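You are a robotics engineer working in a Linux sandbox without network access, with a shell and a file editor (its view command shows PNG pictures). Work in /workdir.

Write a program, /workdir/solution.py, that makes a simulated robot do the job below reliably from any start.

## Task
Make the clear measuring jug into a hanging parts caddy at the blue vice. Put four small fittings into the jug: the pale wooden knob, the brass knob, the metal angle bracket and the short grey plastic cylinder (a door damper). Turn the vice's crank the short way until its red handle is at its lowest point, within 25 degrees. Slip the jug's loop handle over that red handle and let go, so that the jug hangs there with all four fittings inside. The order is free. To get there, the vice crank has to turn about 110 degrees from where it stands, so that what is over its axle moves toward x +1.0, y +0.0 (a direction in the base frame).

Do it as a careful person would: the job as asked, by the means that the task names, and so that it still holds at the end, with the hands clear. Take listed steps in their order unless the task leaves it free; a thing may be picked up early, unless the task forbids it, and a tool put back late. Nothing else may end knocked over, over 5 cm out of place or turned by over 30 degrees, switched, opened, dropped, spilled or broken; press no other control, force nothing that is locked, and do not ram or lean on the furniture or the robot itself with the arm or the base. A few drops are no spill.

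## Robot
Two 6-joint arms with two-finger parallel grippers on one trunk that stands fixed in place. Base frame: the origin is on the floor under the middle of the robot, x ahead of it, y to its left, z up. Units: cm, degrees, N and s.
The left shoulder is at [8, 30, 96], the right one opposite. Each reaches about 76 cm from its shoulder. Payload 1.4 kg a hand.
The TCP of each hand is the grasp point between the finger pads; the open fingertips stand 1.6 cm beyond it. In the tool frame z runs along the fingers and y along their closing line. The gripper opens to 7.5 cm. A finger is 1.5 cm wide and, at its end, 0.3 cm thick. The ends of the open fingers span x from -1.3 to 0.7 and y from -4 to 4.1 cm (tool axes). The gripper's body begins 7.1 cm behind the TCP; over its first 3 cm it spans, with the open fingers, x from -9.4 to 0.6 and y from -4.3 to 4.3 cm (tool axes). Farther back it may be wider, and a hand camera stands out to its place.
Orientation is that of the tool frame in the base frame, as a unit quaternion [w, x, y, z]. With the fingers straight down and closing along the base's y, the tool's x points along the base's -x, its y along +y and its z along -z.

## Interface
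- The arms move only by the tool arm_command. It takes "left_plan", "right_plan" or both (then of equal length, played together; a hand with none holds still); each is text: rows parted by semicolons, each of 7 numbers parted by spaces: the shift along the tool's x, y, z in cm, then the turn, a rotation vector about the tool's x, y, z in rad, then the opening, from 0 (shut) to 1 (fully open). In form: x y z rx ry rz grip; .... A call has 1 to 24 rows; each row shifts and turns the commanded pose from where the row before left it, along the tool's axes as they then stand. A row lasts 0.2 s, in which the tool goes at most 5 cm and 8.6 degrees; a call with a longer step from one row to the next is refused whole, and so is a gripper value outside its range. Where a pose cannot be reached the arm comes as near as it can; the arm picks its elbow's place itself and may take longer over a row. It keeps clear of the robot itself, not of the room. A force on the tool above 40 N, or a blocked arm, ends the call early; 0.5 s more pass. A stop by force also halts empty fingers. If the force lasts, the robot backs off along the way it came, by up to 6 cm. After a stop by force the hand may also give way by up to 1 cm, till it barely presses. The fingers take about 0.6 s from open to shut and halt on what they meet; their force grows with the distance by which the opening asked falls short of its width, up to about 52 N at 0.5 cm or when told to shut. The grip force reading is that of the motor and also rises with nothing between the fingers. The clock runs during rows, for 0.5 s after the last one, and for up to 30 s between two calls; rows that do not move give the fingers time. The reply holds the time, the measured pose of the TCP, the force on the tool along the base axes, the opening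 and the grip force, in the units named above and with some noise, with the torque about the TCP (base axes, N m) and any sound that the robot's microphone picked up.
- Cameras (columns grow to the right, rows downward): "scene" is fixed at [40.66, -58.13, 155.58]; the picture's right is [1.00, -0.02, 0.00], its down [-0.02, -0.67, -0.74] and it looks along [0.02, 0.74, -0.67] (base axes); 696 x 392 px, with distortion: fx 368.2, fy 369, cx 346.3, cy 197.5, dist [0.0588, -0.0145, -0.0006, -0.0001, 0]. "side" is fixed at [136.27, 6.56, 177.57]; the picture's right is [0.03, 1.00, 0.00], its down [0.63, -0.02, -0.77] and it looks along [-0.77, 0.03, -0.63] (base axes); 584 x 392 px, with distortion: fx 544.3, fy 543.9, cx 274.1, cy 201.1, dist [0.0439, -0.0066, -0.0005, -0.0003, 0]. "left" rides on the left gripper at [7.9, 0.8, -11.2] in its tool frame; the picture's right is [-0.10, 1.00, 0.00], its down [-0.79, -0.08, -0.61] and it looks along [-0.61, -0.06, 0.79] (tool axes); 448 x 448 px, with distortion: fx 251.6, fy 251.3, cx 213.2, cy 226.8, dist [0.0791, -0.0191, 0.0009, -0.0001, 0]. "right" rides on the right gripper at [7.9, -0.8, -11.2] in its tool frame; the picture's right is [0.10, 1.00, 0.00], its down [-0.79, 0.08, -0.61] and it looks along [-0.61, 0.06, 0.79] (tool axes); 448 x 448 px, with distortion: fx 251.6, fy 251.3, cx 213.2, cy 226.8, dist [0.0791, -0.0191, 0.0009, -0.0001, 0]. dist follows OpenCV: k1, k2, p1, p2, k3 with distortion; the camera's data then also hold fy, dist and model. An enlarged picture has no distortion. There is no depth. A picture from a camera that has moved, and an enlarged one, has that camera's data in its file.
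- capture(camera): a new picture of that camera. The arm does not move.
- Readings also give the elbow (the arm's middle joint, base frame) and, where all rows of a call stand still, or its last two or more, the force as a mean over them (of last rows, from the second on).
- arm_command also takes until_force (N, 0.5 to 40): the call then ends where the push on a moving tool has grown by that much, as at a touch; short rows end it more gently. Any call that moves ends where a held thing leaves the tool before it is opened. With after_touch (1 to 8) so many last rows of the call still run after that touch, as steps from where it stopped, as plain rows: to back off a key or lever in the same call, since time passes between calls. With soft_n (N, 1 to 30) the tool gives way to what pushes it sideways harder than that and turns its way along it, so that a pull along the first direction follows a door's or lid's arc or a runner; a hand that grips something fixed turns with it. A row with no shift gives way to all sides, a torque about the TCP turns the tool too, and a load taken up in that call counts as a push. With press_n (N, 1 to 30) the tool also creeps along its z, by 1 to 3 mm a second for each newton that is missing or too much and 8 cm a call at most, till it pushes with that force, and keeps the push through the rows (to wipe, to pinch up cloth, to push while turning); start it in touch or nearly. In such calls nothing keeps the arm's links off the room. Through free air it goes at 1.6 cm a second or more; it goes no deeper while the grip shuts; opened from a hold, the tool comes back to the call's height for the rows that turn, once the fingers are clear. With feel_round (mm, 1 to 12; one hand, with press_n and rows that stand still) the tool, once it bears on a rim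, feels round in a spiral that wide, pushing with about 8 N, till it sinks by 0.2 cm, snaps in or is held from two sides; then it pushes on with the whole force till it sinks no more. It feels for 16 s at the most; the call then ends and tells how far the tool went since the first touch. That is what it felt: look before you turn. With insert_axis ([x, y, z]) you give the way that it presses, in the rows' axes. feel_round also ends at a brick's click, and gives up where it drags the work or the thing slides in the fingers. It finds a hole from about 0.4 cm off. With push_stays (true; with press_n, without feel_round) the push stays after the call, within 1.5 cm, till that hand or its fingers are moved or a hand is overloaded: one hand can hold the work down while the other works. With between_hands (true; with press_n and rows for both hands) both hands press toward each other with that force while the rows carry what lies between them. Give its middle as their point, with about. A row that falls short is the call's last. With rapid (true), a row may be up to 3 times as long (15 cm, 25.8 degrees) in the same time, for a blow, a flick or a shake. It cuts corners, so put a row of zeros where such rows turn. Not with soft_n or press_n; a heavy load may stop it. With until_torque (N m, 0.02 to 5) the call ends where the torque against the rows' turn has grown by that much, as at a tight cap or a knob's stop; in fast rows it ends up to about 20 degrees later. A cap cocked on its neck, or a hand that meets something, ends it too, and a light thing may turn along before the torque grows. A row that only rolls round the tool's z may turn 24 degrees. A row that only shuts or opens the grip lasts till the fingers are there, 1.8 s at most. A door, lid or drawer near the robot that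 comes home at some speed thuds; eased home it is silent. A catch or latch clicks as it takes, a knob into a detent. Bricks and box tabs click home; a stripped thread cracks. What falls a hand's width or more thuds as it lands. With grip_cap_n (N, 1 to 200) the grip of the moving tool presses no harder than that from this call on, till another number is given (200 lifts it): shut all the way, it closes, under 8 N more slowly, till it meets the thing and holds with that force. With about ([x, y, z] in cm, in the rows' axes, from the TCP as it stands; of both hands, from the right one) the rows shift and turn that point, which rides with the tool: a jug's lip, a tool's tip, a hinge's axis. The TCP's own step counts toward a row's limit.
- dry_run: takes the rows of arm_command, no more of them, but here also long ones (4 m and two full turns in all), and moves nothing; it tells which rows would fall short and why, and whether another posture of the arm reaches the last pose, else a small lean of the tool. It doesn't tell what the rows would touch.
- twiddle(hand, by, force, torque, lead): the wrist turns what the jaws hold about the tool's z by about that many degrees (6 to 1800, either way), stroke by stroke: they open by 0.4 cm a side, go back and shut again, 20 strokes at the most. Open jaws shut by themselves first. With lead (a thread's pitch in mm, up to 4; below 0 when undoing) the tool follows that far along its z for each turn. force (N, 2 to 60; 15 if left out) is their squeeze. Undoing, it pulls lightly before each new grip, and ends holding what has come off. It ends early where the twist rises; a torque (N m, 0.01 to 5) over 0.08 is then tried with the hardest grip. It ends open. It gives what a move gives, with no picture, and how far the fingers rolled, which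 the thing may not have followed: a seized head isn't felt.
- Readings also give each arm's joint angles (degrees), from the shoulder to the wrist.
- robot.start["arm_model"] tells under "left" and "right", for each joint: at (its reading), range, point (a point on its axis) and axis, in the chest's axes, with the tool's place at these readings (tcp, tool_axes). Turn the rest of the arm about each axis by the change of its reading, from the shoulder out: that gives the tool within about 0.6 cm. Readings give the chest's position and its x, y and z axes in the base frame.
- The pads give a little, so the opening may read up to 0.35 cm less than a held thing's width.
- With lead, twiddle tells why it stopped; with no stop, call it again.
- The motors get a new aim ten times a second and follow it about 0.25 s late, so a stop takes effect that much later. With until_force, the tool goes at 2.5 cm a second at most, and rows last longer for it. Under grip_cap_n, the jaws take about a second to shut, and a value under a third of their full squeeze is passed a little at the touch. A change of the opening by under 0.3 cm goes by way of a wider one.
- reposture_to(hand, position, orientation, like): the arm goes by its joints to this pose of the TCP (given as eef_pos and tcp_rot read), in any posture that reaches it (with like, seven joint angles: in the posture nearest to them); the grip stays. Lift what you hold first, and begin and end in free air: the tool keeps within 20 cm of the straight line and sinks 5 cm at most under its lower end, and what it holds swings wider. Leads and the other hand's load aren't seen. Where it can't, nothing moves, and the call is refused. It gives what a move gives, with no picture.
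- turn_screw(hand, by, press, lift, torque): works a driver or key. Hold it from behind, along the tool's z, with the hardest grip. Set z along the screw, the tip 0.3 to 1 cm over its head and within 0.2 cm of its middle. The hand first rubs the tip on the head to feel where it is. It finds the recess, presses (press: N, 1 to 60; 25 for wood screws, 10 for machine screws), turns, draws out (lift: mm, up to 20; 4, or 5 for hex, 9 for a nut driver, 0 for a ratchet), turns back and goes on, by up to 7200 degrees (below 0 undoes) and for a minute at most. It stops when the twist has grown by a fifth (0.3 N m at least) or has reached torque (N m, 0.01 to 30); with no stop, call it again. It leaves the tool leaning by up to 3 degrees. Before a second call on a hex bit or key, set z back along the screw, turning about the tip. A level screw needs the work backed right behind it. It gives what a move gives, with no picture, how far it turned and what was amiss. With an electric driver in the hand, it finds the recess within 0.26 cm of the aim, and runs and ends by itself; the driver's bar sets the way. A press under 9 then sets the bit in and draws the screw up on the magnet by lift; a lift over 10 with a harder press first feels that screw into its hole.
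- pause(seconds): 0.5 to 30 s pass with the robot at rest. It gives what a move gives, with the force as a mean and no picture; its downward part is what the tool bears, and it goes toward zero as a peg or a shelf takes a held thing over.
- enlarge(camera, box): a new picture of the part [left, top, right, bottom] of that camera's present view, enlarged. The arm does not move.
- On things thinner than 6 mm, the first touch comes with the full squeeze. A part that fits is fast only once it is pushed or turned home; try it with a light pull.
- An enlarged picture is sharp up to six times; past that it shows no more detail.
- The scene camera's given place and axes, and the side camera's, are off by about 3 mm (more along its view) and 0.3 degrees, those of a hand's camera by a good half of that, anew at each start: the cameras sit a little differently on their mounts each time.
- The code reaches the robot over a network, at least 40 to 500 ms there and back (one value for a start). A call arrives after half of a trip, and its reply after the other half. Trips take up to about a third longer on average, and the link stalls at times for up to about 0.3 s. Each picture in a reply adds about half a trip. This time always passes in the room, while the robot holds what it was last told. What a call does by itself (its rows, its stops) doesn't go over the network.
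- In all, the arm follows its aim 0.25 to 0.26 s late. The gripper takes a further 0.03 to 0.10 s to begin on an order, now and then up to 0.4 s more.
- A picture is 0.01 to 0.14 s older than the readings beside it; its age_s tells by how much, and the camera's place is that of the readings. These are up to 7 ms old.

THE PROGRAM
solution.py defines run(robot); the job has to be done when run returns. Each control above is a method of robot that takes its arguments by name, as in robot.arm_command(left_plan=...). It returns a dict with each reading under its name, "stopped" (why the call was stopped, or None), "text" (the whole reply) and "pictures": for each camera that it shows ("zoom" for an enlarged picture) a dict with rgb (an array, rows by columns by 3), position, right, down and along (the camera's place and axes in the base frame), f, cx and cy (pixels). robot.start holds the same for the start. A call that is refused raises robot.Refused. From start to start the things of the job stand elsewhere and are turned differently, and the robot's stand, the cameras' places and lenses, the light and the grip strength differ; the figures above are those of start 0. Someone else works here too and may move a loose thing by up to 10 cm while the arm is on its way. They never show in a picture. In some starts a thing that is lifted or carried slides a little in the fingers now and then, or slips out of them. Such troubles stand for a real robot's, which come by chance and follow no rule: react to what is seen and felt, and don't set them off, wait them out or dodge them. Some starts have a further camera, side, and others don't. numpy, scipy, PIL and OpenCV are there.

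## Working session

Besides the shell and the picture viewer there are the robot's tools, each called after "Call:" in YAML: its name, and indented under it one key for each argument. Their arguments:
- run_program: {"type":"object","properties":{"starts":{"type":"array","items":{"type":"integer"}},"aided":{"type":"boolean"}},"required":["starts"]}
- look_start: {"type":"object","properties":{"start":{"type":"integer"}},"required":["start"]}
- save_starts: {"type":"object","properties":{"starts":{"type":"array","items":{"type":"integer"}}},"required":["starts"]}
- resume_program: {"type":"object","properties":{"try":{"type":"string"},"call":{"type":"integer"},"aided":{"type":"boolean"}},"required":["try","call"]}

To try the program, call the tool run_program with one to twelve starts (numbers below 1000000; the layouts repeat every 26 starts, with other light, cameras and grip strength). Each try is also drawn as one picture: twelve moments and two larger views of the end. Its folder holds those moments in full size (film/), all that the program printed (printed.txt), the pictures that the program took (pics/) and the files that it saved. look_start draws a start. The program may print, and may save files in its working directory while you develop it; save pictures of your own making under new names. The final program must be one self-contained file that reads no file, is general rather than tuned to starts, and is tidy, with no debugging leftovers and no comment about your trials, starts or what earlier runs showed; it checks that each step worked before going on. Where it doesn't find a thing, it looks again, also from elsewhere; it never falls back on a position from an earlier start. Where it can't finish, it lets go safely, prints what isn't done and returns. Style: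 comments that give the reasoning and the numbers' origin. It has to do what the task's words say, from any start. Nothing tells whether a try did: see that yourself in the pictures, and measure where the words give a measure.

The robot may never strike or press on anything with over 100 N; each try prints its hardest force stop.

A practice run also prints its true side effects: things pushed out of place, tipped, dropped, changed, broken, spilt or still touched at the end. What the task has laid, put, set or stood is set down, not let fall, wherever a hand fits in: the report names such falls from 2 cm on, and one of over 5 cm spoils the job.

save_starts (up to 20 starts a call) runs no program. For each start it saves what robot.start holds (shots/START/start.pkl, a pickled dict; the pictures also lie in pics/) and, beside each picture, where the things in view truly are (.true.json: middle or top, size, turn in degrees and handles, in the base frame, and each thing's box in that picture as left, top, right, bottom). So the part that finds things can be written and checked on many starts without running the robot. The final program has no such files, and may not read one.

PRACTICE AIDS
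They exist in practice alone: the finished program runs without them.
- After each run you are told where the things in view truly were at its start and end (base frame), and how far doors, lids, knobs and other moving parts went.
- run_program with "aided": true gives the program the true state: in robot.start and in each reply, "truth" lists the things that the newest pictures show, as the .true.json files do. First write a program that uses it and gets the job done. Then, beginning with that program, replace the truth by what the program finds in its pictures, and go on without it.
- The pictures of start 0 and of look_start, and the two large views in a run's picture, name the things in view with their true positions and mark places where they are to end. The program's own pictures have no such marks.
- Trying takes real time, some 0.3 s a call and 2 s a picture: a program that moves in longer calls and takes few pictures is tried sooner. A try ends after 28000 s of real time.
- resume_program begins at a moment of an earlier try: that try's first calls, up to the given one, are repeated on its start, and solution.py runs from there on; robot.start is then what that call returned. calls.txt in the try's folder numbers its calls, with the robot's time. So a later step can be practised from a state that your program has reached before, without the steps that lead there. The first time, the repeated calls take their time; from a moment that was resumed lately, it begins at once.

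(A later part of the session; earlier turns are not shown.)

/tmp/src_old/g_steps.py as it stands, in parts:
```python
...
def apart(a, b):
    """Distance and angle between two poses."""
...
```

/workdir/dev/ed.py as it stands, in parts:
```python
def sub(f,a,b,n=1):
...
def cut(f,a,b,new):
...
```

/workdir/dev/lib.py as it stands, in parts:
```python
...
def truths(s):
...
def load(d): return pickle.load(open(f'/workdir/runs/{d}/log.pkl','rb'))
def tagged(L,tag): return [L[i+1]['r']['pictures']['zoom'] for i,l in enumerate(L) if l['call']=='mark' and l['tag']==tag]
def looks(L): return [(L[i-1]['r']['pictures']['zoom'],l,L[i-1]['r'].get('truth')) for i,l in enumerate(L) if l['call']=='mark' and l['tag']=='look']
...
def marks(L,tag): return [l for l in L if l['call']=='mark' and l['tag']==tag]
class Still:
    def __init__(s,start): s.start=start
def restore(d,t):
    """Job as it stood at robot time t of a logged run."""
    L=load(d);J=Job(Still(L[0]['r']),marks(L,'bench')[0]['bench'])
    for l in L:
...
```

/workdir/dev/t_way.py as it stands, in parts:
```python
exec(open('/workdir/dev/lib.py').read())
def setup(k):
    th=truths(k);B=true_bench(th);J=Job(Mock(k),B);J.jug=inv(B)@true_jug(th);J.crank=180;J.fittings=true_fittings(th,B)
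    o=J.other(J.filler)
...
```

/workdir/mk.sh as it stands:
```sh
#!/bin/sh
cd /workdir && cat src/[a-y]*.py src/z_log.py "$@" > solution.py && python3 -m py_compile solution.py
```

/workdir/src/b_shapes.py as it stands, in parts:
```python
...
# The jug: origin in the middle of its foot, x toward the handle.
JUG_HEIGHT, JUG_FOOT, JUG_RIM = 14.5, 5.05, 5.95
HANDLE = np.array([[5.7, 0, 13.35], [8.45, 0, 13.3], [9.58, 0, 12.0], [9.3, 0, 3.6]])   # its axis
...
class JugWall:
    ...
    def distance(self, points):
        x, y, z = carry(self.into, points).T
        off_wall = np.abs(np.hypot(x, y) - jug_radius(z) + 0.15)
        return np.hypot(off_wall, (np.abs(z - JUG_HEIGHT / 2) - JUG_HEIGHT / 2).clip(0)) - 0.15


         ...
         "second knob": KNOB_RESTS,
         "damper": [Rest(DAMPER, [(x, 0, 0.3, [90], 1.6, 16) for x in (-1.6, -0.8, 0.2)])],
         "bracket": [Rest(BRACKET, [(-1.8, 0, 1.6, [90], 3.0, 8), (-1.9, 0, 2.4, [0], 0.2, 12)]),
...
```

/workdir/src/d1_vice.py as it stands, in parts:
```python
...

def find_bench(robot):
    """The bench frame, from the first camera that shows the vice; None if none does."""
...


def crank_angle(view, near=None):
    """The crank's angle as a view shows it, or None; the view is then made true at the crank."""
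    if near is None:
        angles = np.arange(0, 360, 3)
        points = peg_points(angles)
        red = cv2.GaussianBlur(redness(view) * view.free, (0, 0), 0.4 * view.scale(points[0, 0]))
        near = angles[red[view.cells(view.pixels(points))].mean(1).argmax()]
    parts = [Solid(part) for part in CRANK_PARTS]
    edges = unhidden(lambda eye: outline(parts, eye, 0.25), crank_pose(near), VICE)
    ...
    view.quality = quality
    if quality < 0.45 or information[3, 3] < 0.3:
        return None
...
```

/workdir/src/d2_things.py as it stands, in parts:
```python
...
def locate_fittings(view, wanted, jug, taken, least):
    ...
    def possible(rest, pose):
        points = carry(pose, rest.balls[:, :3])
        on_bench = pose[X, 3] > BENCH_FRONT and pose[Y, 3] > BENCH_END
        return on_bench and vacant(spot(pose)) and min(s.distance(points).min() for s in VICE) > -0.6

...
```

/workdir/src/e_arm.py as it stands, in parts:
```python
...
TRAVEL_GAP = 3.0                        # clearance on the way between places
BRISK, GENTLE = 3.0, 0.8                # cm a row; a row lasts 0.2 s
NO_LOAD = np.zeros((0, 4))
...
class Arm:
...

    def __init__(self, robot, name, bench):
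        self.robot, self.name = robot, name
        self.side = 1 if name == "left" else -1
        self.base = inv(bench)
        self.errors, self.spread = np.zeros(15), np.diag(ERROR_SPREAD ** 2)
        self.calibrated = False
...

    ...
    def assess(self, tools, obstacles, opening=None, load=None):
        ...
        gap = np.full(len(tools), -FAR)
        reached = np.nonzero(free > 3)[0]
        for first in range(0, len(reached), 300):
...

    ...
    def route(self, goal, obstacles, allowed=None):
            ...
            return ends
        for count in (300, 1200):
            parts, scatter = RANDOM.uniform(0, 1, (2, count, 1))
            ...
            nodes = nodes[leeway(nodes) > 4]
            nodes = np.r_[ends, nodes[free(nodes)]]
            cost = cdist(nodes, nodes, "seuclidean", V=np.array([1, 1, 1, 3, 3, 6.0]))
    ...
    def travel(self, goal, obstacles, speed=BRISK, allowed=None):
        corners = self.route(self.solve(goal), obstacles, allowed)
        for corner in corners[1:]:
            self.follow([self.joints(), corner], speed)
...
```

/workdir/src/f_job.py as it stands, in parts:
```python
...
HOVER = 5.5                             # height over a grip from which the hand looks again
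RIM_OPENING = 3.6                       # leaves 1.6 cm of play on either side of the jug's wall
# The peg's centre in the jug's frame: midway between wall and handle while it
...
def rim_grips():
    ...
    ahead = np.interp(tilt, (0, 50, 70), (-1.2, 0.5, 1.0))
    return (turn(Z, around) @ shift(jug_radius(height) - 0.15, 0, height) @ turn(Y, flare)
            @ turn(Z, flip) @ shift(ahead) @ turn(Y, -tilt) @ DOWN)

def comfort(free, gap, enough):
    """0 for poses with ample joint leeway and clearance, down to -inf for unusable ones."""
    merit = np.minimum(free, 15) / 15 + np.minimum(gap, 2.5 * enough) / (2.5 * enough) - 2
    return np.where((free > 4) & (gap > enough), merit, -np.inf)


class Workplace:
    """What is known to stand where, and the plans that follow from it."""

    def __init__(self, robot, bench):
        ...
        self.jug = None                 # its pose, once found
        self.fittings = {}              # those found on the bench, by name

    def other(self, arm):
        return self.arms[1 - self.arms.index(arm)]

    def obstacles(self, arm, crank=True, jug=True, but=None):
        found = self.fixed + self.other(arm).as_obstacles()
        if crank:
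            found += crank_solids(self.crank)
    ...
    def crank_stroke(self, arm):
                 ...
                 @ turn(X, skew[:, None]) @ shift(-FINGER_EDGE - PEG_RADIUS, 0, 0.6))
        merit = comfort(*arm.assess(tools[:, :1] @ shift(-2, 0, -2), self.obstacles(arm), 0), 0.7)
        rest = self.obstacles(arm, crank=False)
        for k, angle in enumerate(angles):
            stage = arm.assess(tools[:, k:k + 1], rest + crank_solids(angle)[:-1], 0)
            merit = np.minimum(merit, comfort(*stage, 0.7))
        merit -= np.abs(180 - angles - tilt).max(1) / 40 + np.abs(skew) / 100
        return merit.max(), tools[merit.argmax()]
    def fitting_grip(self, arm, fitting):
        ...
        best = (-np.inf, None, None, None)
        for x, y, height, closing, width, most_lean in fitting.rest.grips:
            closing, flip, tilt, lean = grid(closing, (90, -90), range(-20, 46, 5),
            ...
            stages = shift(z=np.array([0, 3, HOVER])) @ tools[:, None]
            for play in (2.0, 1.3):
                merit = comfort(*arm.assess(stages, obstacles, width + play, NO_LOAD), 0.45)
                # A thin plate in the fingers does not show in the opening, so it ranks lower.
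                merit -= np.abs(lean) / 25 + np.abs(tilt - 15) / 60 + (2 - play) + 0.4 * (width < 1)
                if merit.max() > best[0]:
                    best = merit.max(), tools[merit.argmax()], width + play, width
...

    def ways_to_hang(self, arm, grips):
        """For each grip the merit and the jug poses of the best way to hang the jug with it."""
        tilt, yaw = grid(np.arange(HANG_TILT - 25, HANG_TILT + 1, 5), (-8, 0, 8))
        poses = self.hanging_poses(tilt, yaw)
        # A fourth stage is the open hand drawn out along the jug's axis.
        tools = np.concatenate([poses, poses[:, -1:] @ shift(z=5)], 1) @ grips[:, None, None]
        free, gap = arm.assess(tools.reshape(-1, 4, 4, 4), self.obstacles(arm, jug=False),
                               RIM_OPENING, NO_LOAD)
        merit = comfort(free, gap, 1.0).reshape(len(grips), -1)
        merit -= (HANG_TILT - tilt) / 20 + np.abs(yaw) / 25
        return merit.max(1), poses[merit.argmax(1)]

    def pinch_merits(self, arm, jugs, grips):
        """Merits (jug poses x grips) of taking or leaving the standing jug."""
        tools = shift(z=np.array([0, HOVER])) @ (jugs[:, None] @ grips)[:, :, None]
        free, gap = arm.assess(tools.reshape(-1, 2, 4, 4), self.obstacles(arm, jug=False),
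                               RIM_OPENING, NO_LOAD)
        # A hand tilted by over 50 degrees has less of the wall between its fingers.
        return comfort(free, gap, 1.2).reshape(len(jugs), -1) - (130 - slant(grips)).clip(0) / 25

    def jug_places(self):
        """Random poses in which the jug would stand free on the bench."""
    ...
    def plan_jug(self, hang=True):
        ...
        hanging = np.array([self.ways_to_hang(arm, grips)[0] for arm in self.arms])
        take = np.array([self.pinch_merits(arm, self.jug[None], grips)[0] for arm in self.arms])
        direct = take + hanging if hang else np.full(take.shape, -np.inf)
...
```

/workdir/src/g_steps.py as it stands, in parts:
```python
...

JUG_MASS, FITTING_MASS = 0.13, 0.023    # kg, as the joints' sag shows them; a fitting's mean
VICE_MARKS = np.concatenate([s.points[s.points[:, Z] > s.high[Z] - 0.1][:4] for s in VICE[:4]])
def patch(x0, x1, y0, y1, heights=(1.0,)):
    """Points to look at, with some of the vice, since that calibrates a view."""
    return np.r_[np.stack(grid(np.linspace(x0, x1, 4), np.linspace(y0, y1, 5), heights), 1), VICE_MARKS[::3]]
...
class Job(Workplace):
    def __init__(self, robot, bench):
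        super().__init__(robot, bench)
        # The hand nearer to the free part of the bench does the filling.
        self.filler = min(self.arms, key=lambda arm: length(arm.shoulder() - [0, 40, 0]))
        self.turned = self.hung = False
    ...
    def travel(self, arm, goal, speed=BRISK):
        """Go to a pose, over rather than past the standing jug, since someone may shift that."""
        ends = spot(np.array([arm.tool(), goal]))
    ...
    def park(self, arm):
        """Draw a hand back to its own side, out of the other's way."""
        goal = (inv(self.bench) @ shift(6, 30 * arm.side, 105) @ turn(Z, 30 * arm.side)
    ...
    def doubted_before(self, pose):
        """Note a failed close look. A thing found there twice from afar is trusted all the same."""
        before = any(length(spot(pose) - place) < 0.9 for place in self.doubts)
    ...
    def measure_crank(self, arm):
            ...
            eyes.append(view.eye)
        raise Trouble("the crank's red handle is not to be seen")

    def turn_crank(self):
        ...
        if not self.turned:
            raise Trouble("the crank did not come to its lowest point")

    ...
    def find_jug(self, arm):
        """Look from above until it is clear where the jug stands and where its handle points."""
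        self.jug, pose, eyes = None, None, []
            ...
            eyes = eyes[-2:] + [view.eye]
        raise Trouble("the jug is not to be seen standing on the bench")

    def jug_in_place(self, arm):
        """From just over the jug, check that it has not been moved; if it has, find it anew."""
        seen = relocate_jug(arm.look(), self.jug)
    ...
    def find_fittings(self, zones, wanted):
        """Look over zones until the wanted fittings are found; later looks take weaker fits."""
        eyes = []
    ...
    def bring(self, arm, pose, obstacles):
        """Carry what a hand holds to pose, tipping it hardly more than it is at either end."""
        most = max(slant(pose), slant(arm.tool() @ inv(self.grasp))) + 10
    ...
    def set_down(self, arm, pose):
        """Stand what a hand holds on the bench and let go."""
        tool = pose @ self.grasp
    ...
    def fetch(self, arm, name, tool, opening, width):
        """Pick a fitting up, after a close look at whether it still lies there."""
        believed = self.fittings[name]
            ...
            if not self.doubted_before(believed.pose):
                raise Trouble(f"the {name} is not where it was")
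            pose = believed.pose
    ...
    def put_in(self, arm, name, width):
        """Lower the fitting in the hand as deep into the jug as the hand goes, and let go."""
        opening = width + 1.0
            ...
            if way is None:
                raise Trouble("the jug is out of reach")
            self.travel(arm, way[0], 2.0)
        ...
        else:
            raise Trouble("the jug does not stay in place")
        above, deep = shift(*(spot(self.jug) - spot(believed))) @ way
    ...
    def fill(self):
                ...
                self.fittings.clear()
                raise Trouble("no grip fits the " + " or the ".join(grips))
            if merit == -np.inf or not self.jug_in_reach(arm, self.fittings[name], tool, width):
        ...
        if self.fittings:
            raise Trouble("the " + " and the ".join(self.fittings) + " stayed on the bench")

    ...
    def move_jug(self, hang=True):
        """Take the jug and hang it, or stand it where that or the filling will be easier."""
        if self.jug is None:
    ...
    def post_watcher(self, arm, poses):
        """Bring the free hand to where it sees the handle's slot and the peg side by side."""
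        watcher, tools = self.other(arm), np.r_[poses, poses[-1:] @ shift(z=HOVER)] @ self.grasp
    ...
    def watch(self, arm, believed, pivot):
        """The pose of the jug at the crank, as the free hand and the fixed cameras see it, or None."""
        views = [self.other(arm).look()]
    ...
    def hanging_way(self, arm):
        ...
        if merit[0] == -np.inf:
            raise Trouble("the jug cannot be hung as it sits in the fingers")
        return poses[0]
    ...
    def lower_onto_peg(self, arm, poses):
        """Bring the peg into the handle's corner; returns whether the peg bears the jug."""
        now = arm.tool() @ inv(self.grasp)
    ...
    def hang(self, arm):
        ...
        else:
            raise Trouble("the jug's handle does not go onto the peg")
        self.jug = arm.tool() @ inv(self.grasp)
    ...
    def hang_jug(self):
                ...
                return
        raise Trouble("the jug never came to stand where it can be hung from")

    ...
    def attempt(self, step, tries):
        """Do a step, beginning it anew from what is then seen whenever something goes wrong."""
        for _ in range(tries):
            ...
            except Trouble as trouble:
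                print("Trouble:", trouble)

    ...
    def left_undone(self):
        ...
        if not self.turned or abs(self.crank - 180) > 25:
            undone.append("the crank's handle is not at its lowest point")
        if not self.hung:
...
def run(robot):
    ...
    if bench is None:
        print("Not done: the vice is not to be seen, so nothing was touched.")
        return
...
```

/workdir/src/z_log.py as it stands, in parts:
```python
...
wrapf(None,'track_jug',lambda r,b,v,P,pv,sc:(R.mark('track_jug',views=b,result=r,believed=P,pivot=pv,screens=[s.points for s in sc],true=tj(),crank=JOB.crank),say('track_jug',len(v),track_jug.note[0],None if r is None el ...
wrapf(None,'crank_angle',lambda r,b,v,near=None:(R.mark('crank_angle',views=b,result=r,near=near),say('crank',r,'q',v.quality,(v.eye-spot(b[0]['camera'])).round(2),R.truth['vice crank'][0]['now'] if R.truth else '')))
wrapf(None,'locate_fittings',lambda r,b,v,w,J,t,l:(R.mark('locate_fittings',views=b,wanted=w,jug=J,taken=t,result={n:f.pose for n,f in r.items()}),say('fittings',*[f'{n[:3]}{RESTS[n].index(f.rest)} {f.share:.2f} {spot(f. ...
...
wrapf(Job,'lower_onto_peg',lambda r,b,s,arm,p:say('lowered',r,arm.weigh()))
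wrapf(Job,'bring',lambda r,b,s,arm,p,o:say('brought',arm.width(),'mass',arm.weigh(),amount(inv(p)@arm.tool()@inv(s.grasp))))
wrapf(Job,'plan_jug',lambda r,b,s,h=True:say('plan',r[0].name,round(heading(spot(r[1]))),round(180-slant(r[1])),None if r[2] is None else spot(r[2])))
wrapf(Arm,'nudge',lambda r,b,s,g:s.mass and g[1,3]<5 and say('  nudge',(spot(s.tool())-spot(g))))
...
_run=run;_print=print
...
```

```bash
cd /workdir && cp -r src src_012 && python3 - <<'E'
exec(open('dev/ed.py').read())
# ---- arm
sub('src/e_arm.py','''    def __init__(self, robot, name, bench):
        self.robot, self.name = robot, name
        self.side = 1 if name == "left" else -1
        self.base = inv(bench)
''','''    def __init__(self, robot, name):
        self.robot, self.name = robot, name
        self.side = 1 if name == "left" else -1
        self.base = EYE                 # the robot's base in the bench frame, once that is found
''')
sub('src/e_arm.py','reached = np.nonzero(free > 3)[0]','reached = np.nonzero(free > LEAST_LEEWAY)[0]')
sub('src/e_arm.py','''BRISK, GENTLE =''','''LEAST_LEEWAY = 2.5                      # to a joint's limit: about what its zero may be off by
BRISK, GENTLE =''')
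cut('src/e_arm.py','''        for count in (300, 1200):''','''            nodes = np.r_[ends, nodes[free(nodes)]]''','''        line = np.array([between(*self.tool(ends), part) for part in np.linspace(0, 1, 11)])
        for count in (200, 600, 1500):
            # Half of the nodes scatter the joints, half the tool's place with its lean kept.
            step, scatter = RANDOM.integers(-2, 13, count).clip(0, 10), RANDOM.uniform(0, 1, (count, 1))
            bent = np.linspace(*ends, 11)[step] + scatter * RANDOM.normal(0, [20, 30, 30, 25, 15, 15], (count, 6))
            *offset, yaw = (scatter * RANDOM.normal([-4, 0, 8, 0], [16, 16, 14, 30], (count, 4))).T
            at = shift(*spot(line[step]).T)
            nodes = np.r_[bent, self.solve(at @ shift(*offset) @ turn(Z, yaw) @ inv(at) @ line[step])]
            nodes = nodes[leeway(nodes) > 4]
''')
sub('src/e_arm.py','''        corners = self.route(self.solve(goal), obstacles, allowed)
        for corner in corners[1:]:''','''        if leeway(self.solve(goal)) < -2:
            raise Trouble(f"the {self.name} arm cannot reach there")
        for corner in self.route(self.solve(goal), obstacles, allowed)[1:]:''')
# ---- vice
cut('src/d1_vice.py','def find_bench(','def crank_angle(','''def find_bench(robot, arms):
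    """The bench frame, from the first camera that shows the vice; None if none does."""
    for cameras in (("scene", "side"), ("scene", "side", "right", "left")):
        for camera in cameras:
            bench = find_vice(robot, camera) if camera in robot.start["pictures"] else None
            if bench is not None:
                return bench
        # A hand may hide the vice. Straight up is free, and from there the hands see it too.
        for arm in arms:
            if arm.tool()[Z, 3] < BENCH_HEIGHT + 15:
                arm.slide(shift(z=20) @ arm.tool() @ turn(Y, 35), 2.0)
    return None


''')
sub('src/d1_vice.py','''        angles = np.arange(0, 360, 3)
        points = peg_points(angles)
        red = cv2.GaussianBlur(redness(view) * view.free, (0, 0), 0.4 * view.scale(points[0, 0]))
        near = angles[red[view.cells(view.pixels(points))].mean(1).argmax()]
''','''        angles = np.arange(CRANK_START - 40, 270, 3)
        points = peg_points(angles)
        red = cv2.GaussianBlur(redness(view) * view.free, (0, 0), 0.4 * view.scale(points[0, 0]))
        red = red[view.cells(view.pixels(points))].mean(1)
        if red.max() < 0.4:
            return None
        near = angles[red.argmax()]
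''')
sub('src/d1_vice.py','if quality < 0.45 or information','if quality < 0.5 or information')
# ---- fittings
sub('src/d2_things.py','''        points = carry(pose, rest.balls[:, :3])
''','''        # Its footprint, at half the height of the vice's base, must be clear of the vice.
        points = carry(pose, np.r_[rest.balls[:, :3], [[0, 0, 0]]]) * [1, 1, 0] + [0, 0, 0.85]
''')
sub('src/d2_things.py','for s in VICE) > -0.6','for s in VICE) > -0.5')
sub('src/b_shapes.py','''[Rest(DAMPER, [(x, 0, 0.3, [90], 1.6, 16) for x in (-1.6, -0.8, 0.2)])],''','''[Rest(DAMPER, [(x, 0, 0.3, [90], 1.6, 16) for x in (-0.8, -1.6, 0.2, -2.4)]
                         + [(0, 0, 0.3, [0], 6.2, 4)])],''')
# ---- planning
cut('src/f_job.py','def comfort(','class Workplace','''def comfort(free, gap, enough):
    """0 for poses with ample joint leeway and clearance, down to -inf for unusable ones."""
    merit = np.minimum(free, 15) / 15 + np.minimum(gap, 2.5 * enough) / (2.5 * enough) - 2
    # Tight ones are a last resort.
    merit -= (6 - free).clip(0) / 2.5 + 4 * (1 - gap / enough).clip(0)
    return np.where((free > LEAST_LEEWAY) & (gap > enough / 2), merit, -np.inf)


''')
sub('src/f_job.py','''    def __init__(self, robot, bench):
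        self.robot, self.bench = robot, bench
        self.arms = [Arm(robot, name, bench) for name in ("left", "right")]
''','''    def __init__(self, robot, arms, bench):
        self.robot, self.arms, self.bench = robot, arms, bench
        for arm in arms:
            arm.base = inv(bench)
''')
sub('src/f_job.py','''        self.fittings = {}              # those found on the bench, by name
''','''        self.fittings = {}              # those found on the bench, by name
        self.poor_grips = []            # those with which hanging the jug has failed
''')
sub('src/f_job.py','''    def obstacles(self, arm, crank=True, jug=True, but=None):
        found = self.fixed + self.other(arm).as_obstacles()
''','''    def obstacles(self, arm=None, crank=True, jug=True, but=None):
        """What stands in an arm's way; with no arm given, the other one is taken to make room."""
        found = self.fixed + (self.other(arm).as_obstacles() if arm else [])
''')
sub('src/f_job.py','''        merit = comfort(*arm.assess(tools[:, :1] @ shift(-2, 0, -2), self.obstacles(arm), 0), 0.7)
        rest = self.obstacles(arm, crank=False)
        for k, angle in enumerate(angles):
            stage = arm.assess(tools[:, k:k + 1], rest + crank_solids(angle)[:-1], 0)
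            merit = np.minimum(merit, comfort(*stage, 0.7))
''','''        rest = self.obstacles(crank=False)
        merit = comfort(*arm.assess(tools[:, [0, -1]] @ OFF_THE_PEG, rest, 0), 0.7)
        for k, angle in enumerate(angles):
            stage = arm.assess(tools[:, k:k + 1], rest + crank_solids(angle)[:-1], 0)
            merit = np.minimum(merit, comfort(*stage, 0.7))
''')
sub('src/f_job.py','''RIM_OPENING =''','''OFF_THE_PEG = shift(-2.2, 0, -2.5)      # where the hand comes from and goes to at the crank
RIM_OPENING =''')
sub('src/f_job.py','''            for play in (2.0, 1.3):
                merit = comfort(*arm.assess(stages, obstacles, width + play, NO_LOAD), 0.45)
                # A thin plate in the fingers does not show in the opening, so it ranks lower.
                merit -= np.abs(lean) / 25 + np.abs(tilt - 15) / 60 + (2 - play) + 0.4 * (width < 1)
''','''            for play in (2.0, 1.3) if width < 5 else (1.3,):
                merit = comfort(*arm.assess(stages, obstacles, width + play, NO_LOAD), 0.45)
                # A thin plate hardly shows in the opening, and a wide grip needs room in the jug.
                merit -= np.abs(lean) / 25 + np.abs(tilt - 15) / 60 + (2 - play)
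                merit -= 0.4 * (width < 1) + width / 10 + 0.1 * rank
''')
sub('src/f_job.py','''        for x, y, height, closing, width, most_lean in fitting.rest.grips:''','''        for rank, (x, y, height, closing, width, most_lean) in enumerate(fitting.rest.grips):''')
cut('src/f_job.py','    def ways_to_hang(','    def jug_places(','''    def ways_to_hang(self, arm, grips):
        """For each grip the merit and the jug poses of the best way to hang the jug with it."""
        tilt, yaw = grid(np.arange(HANG_TILT - 30, HANG_TILT + 6, 5), (-8, 0, 8))
        poses = self.hanging_poses(tilt, yaw)
        # A fourth stage is the open hand drawn out along the jug's axis.
        tools = np.concatenate([poses, poses[:, -1:] @ shift(z=HOVER)], 1) @ grips[:, None, None]
        free, gap = arm.assess(tools.reshape(-1, 4, 4, 4), self.obstacles(jug=False), RIM_OPENING, NO_LOAD)
        merit = comfort(free, gap, 1.0).reshape(len(grips), -1)
        merit -= np.abs(HANG_TILT - tilt) / 20 + ((HANG_TILT - tilt) / 35) ** 2 + np.abs(yaw) / 25
        return merit.max(1), poses[merit.argmax(1)]

    def pinch_merits(self, arm, jugs, grips):
        """Merits (jug poses x grips) of taking or leaving the standing jug."""
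        tools = shift(z=np.array([0, HOVER])) @ (jugs[:, None] @ grips)[:, :, None]
        free, gap = arm.assess(tools.reshape(-1, 2, 4, 4), self.obstacles(jug=False), RIM_OPENING, NO_LOAD)
        return comfort(free, gap, 1.2).reshape(len(jugs), -1) - shallowness(grips)

''')
sub('src/f_job.py','''def comfort(''','''def shallowness(grips):
    """A hand tilted by over 50 degrees has less of the jug's wall between its fingers."""
    return (130 - slant(grips)).clip(0) / 25


def comfort(''')
sub('src/f_job.py','''        take = np.array([self''','''        # The tilted jug twists in a shallow grip, and the more the farther that is from the handle.
        hanging -= 2 * shallowness(grips) + (np.abs(heading(spot(grips))) - 90).clip(0) / 150
        for poor in self.poor_grips:
            hanging -= 1.5 * (length(spot(grips) - spot(poor)) < 2)
        take = np.array([self''')
E
cat > /tmp/g_new.py <<'E'
# ---------------------------------------------------------------- the job

JUG_MASS, FITTING_MASS = 0.13, 0.025    # kg, as the joints' sag shows them; a fitting's mean
GOOD_FIT = 0.65                         # share of a fitting's outline that a close look must meet
VICE_MARKS = np.concatenate([s.points[s.points[:, Z] > s.high[Z] - 0.1][:4] for s in VICE[:4]])


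def patch(x0, x1, y0, y1, heights=(1.0,)):
    """Points to look at, with some of the vice, since that calibrates a view."""
    points = np.stack(grid(np.linspace(x0, x1, 4), np.linspace(y0, y1, 5), heights), 1)
    return np.r_[points, VICE_MARKS[::3]]


# The free parts of the bench: before the vice (two), behind it (two) and beyond it.
FITTING_ZONES = [patch(-15, -9, 8, 32), patch(-15, 6, 25, 40), patch(-15, -9, 6, 18),
                 patch(-15, 12, 38, 56), patch(6, 15, 10, 38)]
JUG_ZONES = [patch(-12, 8, y, y + 24, (0, JUG_HEIGHT)) for y in (29, 40, 22)]


class Job(Workplace):
    def __init__(self, robot, arms, bench):
        super().__init__(robot, arms, bench)
        # The hand nearer to the free part of the bench does the filling.
        self.filler = min(self.arms, key=lambda arm: length(arm.shoulder() - [0, 40, 0]))
        self.turned = self.hung = self.seen_hanging = False
        self.filled = set()
        self.doubts = []                # places where a close look failed to show a thing
        self.decoys = []                # places where nothing was to be seen or felt
        self.taken_from = None          # pose in which what a hand holds stood on the bench
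        self.grasp = None               # the tool's pose in the frame of that thing
        self.posts = []                 # where the hanging was last watched from

    # ------------------------------------------------------------ getting about

    def travel(self, arm, goal, speed=BRISK):
        """Go to a pose, over rather than past the standing jug, since someone may shift that."""
        ends = spot(np.array([arm.tool(), goal]))

        def high(tools):
            tcp = spot(tools)
            floor = (ends[:, Z] - 1.5 + cdist(tcp[:, :2], ends[:, :2])).min(1)
            near = length(tcp[:, :2] - spot(self.jug)[:2]) < 18
            return ~near | (tcp[:, Z] > floor.clip(None, JUG_HEIGHT + 3))

        standing = self.jug is not None and slant(self.jug) < 5
        arm.travel(goal, self.obstacles(arm), speed, high if standing else None)

    def park(self, arm):
        """Draw a hand back to its own side, out of the other's way."""
        goal = (inv(self.bench) @ shift(6, 30 * arm.side, 105) @ turn(Z, 30 * arm.side)
                @ shift(28) @ turn(Y, -25) @ DOWN)
        if apart(arm.tool(), goal)[0] > 4:
            self.travel(arm, goal)

    def view_of(self, arm, targets, distance, steep, unlike=()):
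        self.travel(arm, arm.viewpoint(targets, self.obstacles(arm), VICE, distance, steep, unlike))
        return arm.look()

    def doubted_before(self, pose):
        """Note a failed close look. A thing found there twice from afar is trusted all the same."""
        before = any(length(spot(pose) - place) < 0.9 for place in self.doubts)
        self.doubts.append(spot(pose))
        return before

    # ------------------------------------------------------------ the crank

    def measure_crank(self, arm):
        targets = np.r_[np.repeat(peg_points(self.crank), 3, 0), peg_points(180), VICE_MARKS]
        eyes = []
        for _ in range(4):
            view = self.view_of(arm, targets, 28, (20, 60), eyes)
            angle = crank_angle(view) if view.calibrated else None
            if angle is not None:
                self.crank = angle
                return
            eyes.append(view.eye)
        raise Trouble("the crank's red handle is not to be seen")

    def turn_crank(self):
        arm = max(self.arms, key=lambda arm: self.crank_stroke(arm)[0])
        self.park(self.other(arm))
        self.measure_crank(arm)
        for _ in range(3):
            if self.crank > 170:
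                break
            merit, stroke = self.crank_stroke(arm)
            if merit == -np.inf:
                break
            arm.grip(0)
            self.travel(arm, stroke[0] @ OFF_THE_PEG)
            arm.slide(stroke[0] @ shift(-0.8))
            arm.follow(np.r_[[arm.joints()], arm.solve(stroke)], GENTLE)
            self.crank = 180
            arm.settle(stroke[-1], 0.5)
            # Back off the peg before rising, or the trailing joints would drag it on.
            arm.slide(stroke[-1] @ shift(-1.5))
            arm.slide(stroke[-1] @ OFF_THE_PEG)
            self.measure_crank(arm)
        self.turned = abs(self.crank - 180) < 22
        if not self.turned:
            raise Trouble("the crank did not come to its lowest point")

    # ------------------------------------------------------------ finding things

    def find_jug(self, arm):
        """Look from above until it is clear where the jug stands and where its handle points."""
        self.jug, pose, eyes = None, None, []
        for zone in JUG_ZONES * 3:
            if pose is None:
                view = self.view_of(arm, zone, 40, (50, 89), eyes)
            else:
                x, y, _ = spot(pose)
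                zone = patch(x - 8, x + 8, y - 8, y + 8, (3, JUG_HEIGHT))
                view = self.view_of(arm, zone, 33, (55, 89), eyes)
            pose, sure = locate_jug(view)
            if sure and arm.calibrated:
                self.jug = pose
                return
            eyes = eyes[-2:] + [view.eye]
        raise Trouble("the jug is not to be seen standing on the bench")

    def jug_in_place(self, arm):
        """From just over the jug, check that it has not been moved; if it has, find it anew."""
        seen = relocate_jug(arm.look(), self.jug)
        if seen is not None and apart(self.jug, seen)[0] < 1.2:
            self.jug = seen
        elif not self.doubted_before(self.jug):
            self.find_jug(arm)
            return False
        return True

    def find_fittings(self, zones, wanted):
        """Look over zones until the wanted fittings are found; later looks take weaker fits."""
        eyes = []
        for zone in zones:
            missing = [name for name in wanted if name not in self.fittings]
            if missing:
                view = self.view_of(self.filler, zone, 29, (45, 89), eyes[-3:])
                taken = self.decoys + [spot(fitting.pose) for fitting in self.fittings.values()]
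                least = 0.79 if len(eyes) < len(FITTING_ZONES) else 0.7
                self.fittings.update(locate_fittings(view, missing, self.jug, taken, least))
                eyes.append(view.eye)

    # ------------------------------------------------------------ taking and leaving

    def take(self, arm, name, pose, grasp, width, balls, mass=0.0):
        """Come down on a thing that stands at pose, pinch it where it is so wide, and lift it."""
        tool, opening = pose @ grasp, arm.opening
        try:
            for height in (2.5, 0):
                arm.slide(shift(z=height) @ tool)
                arm.settle(shift(z=height) @ tool)
            arm.grip(0)
            self.taken_from = pose
            self.hold(arm, grasp, balls, mass)
            arm.slide(shift(z=2.5) @ tool, 1.0)
            # The pads give by up to 0.35 cm, and a grip may sit a little beside the place meant.
            if arm.width() < max(width - 0.7, 0.06):
                arm.hold()
                raise Trouble(f"the fingers do not hold the {name}")
        finally:
            if not len(arm.load):
                arm.grip(opening)
                arm.slide(shift(z=HOVER) @ tool)

    def hold(self, arm, grasp, balls, mass):
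        self.grasp = grasp
        arm.hold(moved(inv(grasp), balls), mass)

    def bring(self, arm, pose):
        """Carry what a hand holds to pose, tipping it hardly more than it is at either end."""
        most = max(slant(pose), slant(arm.tool() @ inv(self.grasp))) + 10
        arm.travel(pose @ self.grasp, self.obstacles(arm, jug=not arm.mass), 2.0,
                   lambda tools: slant(tools @ inv(self.grasp)) < most)

    def set_down(self, arm, pose):
        """Stand what a hand holds on the bench and let go."""
        tool = pose @ self.grasp
        self.bring(arm, shift(z=2.5) @ pose)
        arm.settle(shift(z=2.5) @ tool, 0.3)
        arm.slide(shift(z=0.5) @ tool)
        if arm.mass:
            # From here on the bench bears the jug; it is looked for anew before it is touched again.
            arm.mass, self.jug = 0, None
        arm.slide(shift(z=-0.3) @ tool, 0.4)
        self.let_go(arm, shift(z=HOVER) @ tool)

    def let_go(self, arm, away):
        width = arm.width()
        arm.grip(width + 0.7)
        arm.hold()
        arm.grip(np.clip(width + 1.3, RIM_OPENING, FULL_OPENING))
        arm.slide(away)

    def free_hands(self):
        """After a trouble, put whatever a hand still holds back on the bench."""
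        for arm in self.arms:
            if len(arm.load):
                self.park(self.other(arm))
                places = np.r_[[self.taken_from], self.jug_places()] if arm.mass else self.taken_from[None]
                # Sitting otherwise in the fingers, the jug may have to go to another place.
                merit = self.pinch_merits(arm, places, self.grasp[None])[:, 0]
                merit[0] += 0.5
                self.set_down(arm, places[merit.argmax()])

    # ------------------------------------------------------------ filling

    def fetch(self, arm, name, tool, opening, width):
        """Pick a fitting up, after a close look at whether it still lies there."""
        believed = self.fittings[name]
        arm.opening = opening
        self.travel(arm, shift(z=HOVER) @ tool)
        pose, share = fit_fitting(arm.look(), believed.rest, spot(believed.pose), 1.2)
        del self.fittings[name]
        if share < GOOD_FIT:
            if not self.doubted_before(believed.pose):
                raise Trouble(f"the {name} is not where it was")
            pose = believed.pose
        if believed.rest.symmetry == 1:
            pose = shift(*spot(pose)) @ shift(*-spot(believed.pose)) @ believed.pose
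        distance, angle = apart(believed.pose, pose)
        if distance > 0.9 or angle > 12:
            self.fittings[name] = Fitting(name, believed.rest, pose)
            return False
        try:
            self.take(arm, name, pose, inv(believed.pose) @ tool, width, believed.rest.balls)
        except Trouble:
            if share < GOOD_FIT:
                self.decoys.append(spot(pose))
            raise
        self.filled.discard(name)
        arm.slide(shift(z=HOVER) @ pose @ self.grasp, 1.2)
        return True

    def put_in(self, arm, name, opening):
        """Lower the fitting in the hand as deep into the jug as the hand goes, and let go."""
        for _ in range(5):
            way, believed = self.way_in(arm, opening, arm.load), self.jug
            if way is None:
                raise Trouble("the jug is out of reach")
            self.travel(arm, way[0], 2.0)
            if self.jug_in_place(arm):
                break
        else:
            raise Trouble("the jug does not stay in place")
        above, deep = shift(*(spot(self.jug) - spot(believed))) @ way
        arm.settle(above, 0.3)
        try:
            arm.slide(between(above, deep, 0.6))
            arm.settle(between(above, deep, 0.6), 0.3)
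            arm.slide(deep)
            arm.grip(opening)
            arm.hold()
        finally:
            # Over the jug's mouth, one that slips out lands inside as well.
            if not len(arm.load):
                self.filled.add(name)
            arm.slide(above, 1.2)

    def put_next_in(self, arm):
        """Put in the fitting that is easiest to get, or first move the jug if that is needed."""
        grips = {name: self.fitting_grip(arm, fitting) for name, fitting in self.fittings.items()}
        name = max(grips, key=lambda name: grips[name][0])
        fitting, (merit, tool, opening, width) = self.fittings[name], grips[name]
        if merit == -np.inf and length(spot(fitting.pose) - spot(self.jug)) > 20:
            self.fittings.clear()
            raise Trouble("no grip fits the " + " or the ".join(grips))
        load = NO_LOAD if merit == -np.inf else moved(inv(tool) @ fitting.pose, fitting.rest.balls)
        if not len(load) or self.way_in(arm, width + 1, load) is None:
            self.move_jug(hang=False)
        elif self.fetch(arm, name, tool, opening, width):
            self.put_in(arm, name, width + 1)

    def fill(self):
        def prepare():
            self.park(self.other(self.filler))
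            if self.jug is None:
                self.find_jug(self.filler)

        prepare()
        self.find_fittings(FITTING_ZONES * 2, [name for name in RESTS if name not in self.filled])
        for _ in range(12):
            if self.fittings:
                self.put_next_in(self.filler)
                prepare()
        # What is still on the bench is not in the jug, whatever the fingers felt.
        self.find_fittings(FITTING_ZONES[1::-1], sorted(RESTS, key=lambda name: name in self.filled))
        if self.fittings:
            raise Trouble("the " + " and the ".join(self.fittings) + " stayed on the bench")

    # ------------------------------------------------------------ the jug

    def move_jug(self, hang=True):
        """Take the jug and hang it, or stand it where that or the filling will be easier."""
        if self.jug is None:
            self.park(self.other(self.filler))
            self.find_jug(self.filler)
        arm, grasp, place = self.plan_jug(hang)
        self.park(self.other(arm))
        if not arm.calibrated:
            self.find_jug(arm)
        arm.opening = RIM_OPENING
        hover = shift(z=HOVER) @ self.jug @ grasp
        # From over its middle the camera has the whole rim in view.
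        middle = shift(*(spot(self.jug) - spot(hover))[:2], 2) @ hover
        free, gap = arm.assess(middle[None, None], self.obstacles(arm))
        self.travel(arm, middle if free[0] > 4 and gap[0] > 1.5 else hover)
        if not self.jug_in_place(arm):
            return
        arm.slide(shift(z=HOVER) @ self.jug @ grasp, 1.5)
        try:
            mass = JUG_MASS + FITTING_MASS * len(self.filled)
            self.take(arm, "jug", self.jug, grasp, JUG_WALL, jug_balls(), mass)
            if place is None:
                self.poor_grips.append(grasp)   # only counts if it comes to another try
                self.hang(arm)
            else:
                self.set_down(arm, place)
        finally:
            if not self.hung and not len(arm.load):
                self.jug = None

    def post_watcher(self, arm, poses):
        """Bring the free hand to where it sees the handle's slot and the peg side by side."""
        watcher, tools = self.other(arm), np.r_[poses, poses[-1:] @ shift(z=HOVER)] @ self.grasp
        obstacles = self.obstacles(watcher, jug=False) + jug_obstacles(poses[0]) + jug_obstacles(poses[2])
        obstacles += [solid for tool in tools for solid in arm.as_obstacles(tool)]
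        targets = np.r_[carry(poses[0], jug_balls()[::2, :3]), carry(poses[1], chain(HANDLE, 1)),
                        peg_points(self.crank), VICE_MARKS]
        screens = VICE + [BENCH_TOP] + arm.as_screens(tools[0]) + arm.as_screens(tools[1])
        try:
            goal = watcher.viewpoint(targets, obstacles, screens, 28, (0, 80), self.posts, poses[0, :3, X])
            self.posts = self.posts[-1:] + [spot(goal @ watcher.mount)]
            watcher.travel(goal, obstacles)
        except Trouble as trouble:
            print("Only the fixed cameras can watch:", trouble)

    def watch(self, arm, believed, pivot):
        """The pose of the jug at the crank, as the free hand and the fixed cameras see it, or None."""
        views = [self.other(arm).look()]
        for name in ("scene", "side"):
            if name in self.robot.start["pictures"]:
                picture = self.robot.start["pictures"][name]
                camera = inv(self.bench) @ camera_pose(picture)
                picture = enlarged(self.robot, name, spot(believed @ shift(3, 0, 9)), 15, View(picture, camera))
                views.append(View(picture, camera))
        # Only a view that shows the crank too tells where the jug is in relation to it.
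        angles = [crank_angle(view, self.crank) for view in views]
        views = [view for view, angle in zip(views, angles) if angle is not None]
        if not views:
            return None
        self.crank = np.median([angle for angle in angles if angle is not None])
        return track_jug(views, believed, pivot, VICE + [BENCH_TOP] + arm.as_screens(arm.tool()))

    def check_grasp(self, arm):
        """See how the jug sits in the fingers; returns its pose, or None if it does not show."""
        seen = self.watch(arm, arm.tool() @ inv(self.grasp), arm.tool())
        if seen is not None:
            self.hold(arm, inv(seen) @ arm.tool(), jug_balls(), arm.mass)
        return seen

    def hanging_way(self, arm):
        merit, poses = self.ways_to_hang(arm, self.grasp[None])
        if merit[0] == -np.inf:
            raise Trouble("the jug cannot be hung as it sits in the fingers")
        return poses[0]

    def slip_on(self, arm, poses):
        """Slide the handle onto the peg in short steps; returns False if it is seen to miss."""
        entry, on, _ = poses
        arm.settle(entry @ self.grasp, 0.3)
        for part in np.arange(1, 7) / 6:
            goal = between(entry, on, part) @ self.grasp
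            if arm.nudge(goal) > 0.3:
                # Falling a whole step short means that the handle is up against the peg's tip.
                if part > 0.4 and goal[Y, 3] - arm.tool()[Y, 3] > 1.0:
                    return False
                arm.nudge(goal)
        seen = self.check_grasp(arm)
        peg = PEG_SLOT if seen is None else spot(inv(seen) @ shift(*peg_spot(self.crank, HANG_Y)))
        return (np.abs(peg - PEG_SLOT) < [1.4, 2.0, 2.5]).all()

    def lower_onto_peg(self, arm, poses):
        """Bring the peg into the handle's corner; returns whether the peg bears the jug."""
        now = arm.tool() @ inv(self.grasp)
        seat = shift(*(peg_spot(self.crank, HANG_Y) - spot(now @ shift(*PEG_SEAT)))) @ now
        arm.nudge(seat @ self.grasp)
        mass, arm.mass = arm.mass, 0.0
        try:
            for depth in (0.5, 1.1):
                arm.slide(shift(z=-depth) @ seat @ self.grasp, 0.3)
                if arm.weigh() < mass / 2:
                    return True
        finally:
            arm.mass = mass if len(arm.load) else 0.0
        arm.slide(poses[1] @ self.grasp, 0.5)
        return False

    def onto_peg(self, arm, poses):
        """One go at the peg; unless that bears the jug in the end, the hand comes back off it."""
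        borne = False
        try:
            borne = self.slip_on(arm, poses) and self.lower_onto_peg(arm, poses)
        finally:
            if not borne and len(arm.load):
                arm.slide(poses[0] @ self.grasp, 0.6)
        return borne

    def hang(self, arm):
        poses = self.hanging_way(arm)
        self.bring(arm, poses[0])
        self.post_watcher(arm, poses)
        for _ in range(8):
            seen = self.check_grasp(arm)
            if seen is None:
                self.post_watcher(arm, poses)
                continue
            poses = self.hanging_way(arm)
            distance, angle = apart(seen @ shift(*PEG_SLOT), poses[0] @ shift(*PEG_SLOT))
            if distance > 2 or angle > 9:
                # So large a correction changes how the jug sags, and the room that the arm needs.
                if angle > 15:
                    self.park(self.other(arm))
                self.bring(arm, poses[0])
                if angle > 15:
                    self.post_watcher(arm, poses)
            elif self.onto_peg(arm, poses):
                self.release_jug(arm, poses)
                return
        raise Trouble("the jug's handle does not go onto the peg")

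    def release_jug(self, arm, poses):
        """Open, draw the hand out along the jug's axis, and see whether the jug stays."""
        away = arm.tool() @ inv(self.grasp) @ shift(z=HOVER) @ self.grasp
        pivot = shift(*peg_spot(self.crank, HANG_Y))
        self.jug, self.hung, arm.mass = pivot @ turn(Y, -HANG_TILT) @ shift(*-PEG_SEAT), True, 0.0
        self.let_go(arm, away)
        self.robot.pause(seconds=2)     # for the swing to die down
        for _ in range(3):
            seen = self.watch(arm, self.jug, pivot)
            if seen is not None:
                self.jug, self.seen_hanging = seen, True
                return
            self.post_watcher(arm, poses)

    def hang_jug(self):
        for _ in range(8):
            if self.hung:
                return
            self.move_jug()
        raise Trouble("the jug never came to stand where it can be hung from")

    # ------------------------------------------------------------ all together

    def attempt(self, step, tries):
        """Do a step, beginning it anew from what is then seen whenever something goes wrong."""
        for _ in range(tries):
            try:
                self.free_hands()
                return step()
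            except Trouble as trouble:
                print("Trouble:", trouble)

    def withdraw(self):
        # The higher hand goes first, since it may be in the other's way.
        for arm in sorted(self.arms, key=lambda arm: -arm.tool()[Z, 3]):
            self.park(arm)

    def work(self):
        self.attempt(self.turn_crank, 3)
        self.attempt(self.fill, 10)
        if self.turned:
            self.attempt(self.hang_jug, 5)
        self.attempt(self.withdraw, 3)

    def left_undone(self):
        undone = [f"the {name} is not in the jug" for name in RESTS
                  if name not in self.filled or name in self.fittings]
        if not self.turned or abs(self.crank - 180) > 25:
            undone.append("the crank's handle is not at its lowest point")
        if not self.seen_hanging:
            undone.append("the jug is not seen to hang on the crank")
        return undone


def run(robot):
    arms = [Arm(robot, "left"), Arm(robot, "right")]
    try:
        bench = find_bench(robot, arms)
    except Trouble as trouble:
        print("Trouble:", trouble)
        bench = None
    if bench is None:
        print("Not done: the vice is not to be seen, so nothing was touched.")
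        return
    job = Job(robot, arms, bench)
    job.work()
    undone = job.left_undone()
    print("Not done: " + "; ".join(undone) + "." if undone else "Done.")
E
cp /tmp/g_new.py src/g_steps.py && python3 - <<'E'
exec(open('/workdir/dev/ed.py').read())
sub('src/b_shapes.py','JUG_HEIGHT, JUG_FOOT, JUG_RIM = 14.5, 5.05, 5.95','JUG_HEIGHT, JUG_FOOT, JUG_RIM, JUG_WALL = 14.5, 5.05, 5.95, 0.3')
sub('src/b_shapes.py','jug_radius(z) + 0.15)','jug_radius(z) + JUG_WALL / 2)')
sub('src/b_shapes.py','.clip(0)) - 0.15','.clip(0)) - JUG_WALL / 2')
sub('src/f_job.py','jug_radius(height) - 0.15','jug_radius(height) - JUG_WALL / 2')
sub('src/z_log.py',"lambda r,b,s,robot,bench:","lambda r,b,s,robot,arms,bench:")
sub('src/z_log.py',"lambda r,b,s,arm,p,o:say('brought'","lambda r,b,s,arm,p:say('brought'")
sub('src/z_log.py',"say('crank',r,'q',v.quality,","say('crank',r,'q',getattr(v,'quality',-1),")
sub('dev/lib.py',"J=Job(Still(L[0]['r']),marks(L,'bench')[0]['bench'])","J=mkjob(Still(L[0]['r']),marks(L,'bench')[0]['bench'])")
sub('dev/lib.py',"class Still:","def mkjob(r,B): return Job(r,[Arm(r,'left'),Arm(r,'right')],B)\nclass Still:")
sub('dev/t_way.py',"Job(Mock(k),B)","mkjob(Mock(k),B)")
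E
cat > dev/dry.py <<'E'
"""Kinematic rehearsal: true perception, ideal arms. usage: dry.py mode seeds..."""
exec(open('/workdir/dev/lib.py').read())
import traceback
class W: pass
def check(arm,q):
    obs=W.J.fixed+crank_solids(W.crank)[:-1]+W.J.other(arm).as_obstacles()
    g=arm.gap(q,[o for o in obs if o is not BENCH_TOP],load=arm.load if arm.mass else NO_LOAD).min()
    if g<0.2: W.log.append(f'GAP {g:.1f} {arm.name} {spot(arm.tool(q[-1])).round()}')
    if W.holder is None or W.held!='jug':
        g=arm.gap(q,jug_obstacles(W.jug),opening=max(arm.opening,1.2),load=NO_LOAD).min()
        if g<0.2 and not W.J.hung: W.log.append(f'JUGGAP {g:.1f} {arm.name} {spot(arm.tool(q[-1])).round()}')
def setq(arm,q):
    P=forward(q-arm.errors[:6],arm.side)[-1];x,y,z,w=Rotation.from_matrix(P[:3,:3]).as_quat()
    arm.reply=dict(arm.reply,**{arm.name+'_eef_pos':spot(P),arm.name+'_tcp_rot':[w,x,y,z]});arm.command=P
    if W.holder is arm and W.held=='jug': W.jug=arm.tool()@W.rel
def follow(arm,path,speed):
    fine=np.concatenate([np.linspace(a,b,int(np.abs(b-a).max()/2)+2) for a,b in zip(path,path[1:])])
    check(arm,fine);setq(arm,path[-1]);W.moves+=1
def nudge(arm,goal):
    if leeway(arm.solve(goal))<-2: raise Trouble('cannot reach (nudge)')
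    setq(arm,arm.solve(goal));return 0
def grip(arm,o):
    arm.opening=o;w=o
    if o==0:
        t=spot(arm.tool());near=[n for n,f in W.fit.items() if length(spot(f.pose)-t)<4.5]
        if abs(length((t-spot(W.jug))[:2])-5.7)<1 and 11<t[2]<15: W.holder,W.held,W.rel,w=arm,'jug',inv(arm.tool())@W.jug,.5;W.twisted=False
        elif near: n=min(near,key=lambda n:length(spot(W.fit[n].pose)-t));W.holder,W.held,w=arm,W.fit.pop(n),W.width
    elif W.holder is arm:
        if W.held=='jug':
            if W.jug[2,3]>-1.5: W.jug=stand(*spot(W.jug)[:2],heading(W.jug[:3,0]))
            else: W.log.append(f'hung tilt {slant(W.jug):.0f}')
        elif arm.tool()[2,3]<6: W.fit[W.held.name]=W.held
        W.holder=None
    arm.reply=dict(arm.reply,**{arm.name+'_opening':w})
class V: calibrated=True
def look(arm):
    v=V();v.eye=spot(arm.tool()@arm.mount);arm.calibrated=True;return v
Arm.follow,Arm.nudge,Arm.grip,Arm.look,Arm.weigh=follow,nudge,grip,look,lambda a:0
def crank_angle(v,near=None):
    if W.J.crank==180: W.crank=180+W.rng.normal(0,4)
    return W.crank
def locate_jug(v): return W.jug,True
def relocate_jug(v,b): return W.jug
def locate_fittings(v,wanted,*a): return {n:f for n,f in W.fit.items() if n in wanted}
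def fit_fitting(v,rest,m,r): return min(W.fit.values(),key=lambda f:length(spot(f.pose)-m)).pose,1
def watch(J,arm,b,p):
    if J.hung: return b
    if not W.twisted: W.twisted=True;W.rel=motion(W.rng.normal(0,[.2,.2,.2,3,5,3]))@W.rel;W.jug=arm.tool()@W.rel
    return W.jug
Job.watch=watch
_f=Job.fetch
def fetch(J,arm,name,tool,opening,width): W.width=width;return _f(J,arm,name,tool,opening,width)
Job.fetch=fetch
_p=Job.plan_jug
def plan(J,hang=True):
    r=_p(J,hang);W.log.append(f"{r[0].name[0]}{heading(spot(r[1])):.0f}/{180-slant(r[1]):.0f}"+('' if r[2] is None else f">{spot(r[2])[:2].round()}"));return r
Job.plan_jug=plan
_print=print
def print(*a): W.log.append(' '.join(map(str,a)))
def trial(k,mode):
    W.rng=rng=np.random.default_rng(k);th=truths(k%26);B=true_bench(th);r=Mock(k%26);r.pause=lambda **k:0
    W.log,W.moves,W.holder,W.crank=[],0,None,70
    W.J=J=mkjob(r,B);W.jug=inv(B)@true_jug(th);W.fit=true_fittings(th,B)
    for a in J.arms: a.errors[:6]=rng.normal(0,1.5,6)
    if 'j' in mode:
        for _ in range(999):
            a=rng.uniform(0,6.3);d=rng.uniform(3,10);P=shift(d*np.cos(a),d*np.sin(a))@W.jug@turn(Z,rng.uniform(-30,30));b=jug_balls()
            if P[0,3]>BENCH_FRONT+6 and clearance(carry(P,b[:,:3]),b[:,3],VICE+ROOM[1:]+[s for f in W.fit.values() for s in f.solids])>1: W.jug=P;break
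    if 'f' in mode:
        n=list(W.fit)[rng.integers(4)];f=W.fit.pop(n)
        for _ in range(999):
            a=rng.uniform(0,6.3);d=rng.uniform(3,10);P=shift(d*np.cos(a),d*np.sin(a))@f.pose@turn(Z,rng.uniform(-30,30));b=f.rest.balls
            if P[0,3]>BENCH_FRONT+2 and P[1,3]>BENCH_END+2 and clearance(carry(P,b[:,:3]),b[:,3],VICE+jug_obstacles(W.jug)+[s for g in W.fit.values() for s in g.solids])>.5 and length(spot(P)-spot(W.jug))>6: break
        W.fit[n]=Fitting(n,f.rest,P);W.log.append(f'{n} at {spot(P)[:2].round(1)} {heading(P[:3,0]):.0f}')
    t=time.time()
    if 'h' in mode: W.fit={};J.crank=W.crank=180+rng.normal(0,4);J.turned=True;J.filled=set(RESTS)
    try:
        if 'h' in mode: J.attempt(J.hang_jug,5);J.attempt(J.withdraw,3)
        elif 'o' in mode: J.crank=W.crank=180;J.attempt(J.fill,3);J.turned=J.seen_hanging=True
        else: J.work()
    except Exception: W.log.append(traceback.format_exc())
    _print(k,'OK ' if not J.left_undone() else 'FAIL',W.moves,'%.0fs'%(time.time()-t),' | '.join(W.log),flush=True)
if __name__=='__main__':
    for k in sys.argv[2:]: trial(int(k),sys.argv[1])
E
cat > dev/par.sh <<'E'
#!/bin/sh
# par.sh script mode first last
export OMP_NUM_THREADS=1 OPENBLAS_NUM_THREADS=1
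python3 $1 $2 $(seq $3 2 $4) > /tmp/pa 2>&1 &
python3 $1 $2 $(seq $(($3+1)) 2 $4) > /tmp/pb 2>&1
wait; sort -n -s /tmp/pa /tmp/pb
E
chmod +x dev/par.sh; ./mk.sh && timeout 570 dev/par.sh dev/dry.py - 0 25
```

```text
(no output)
```

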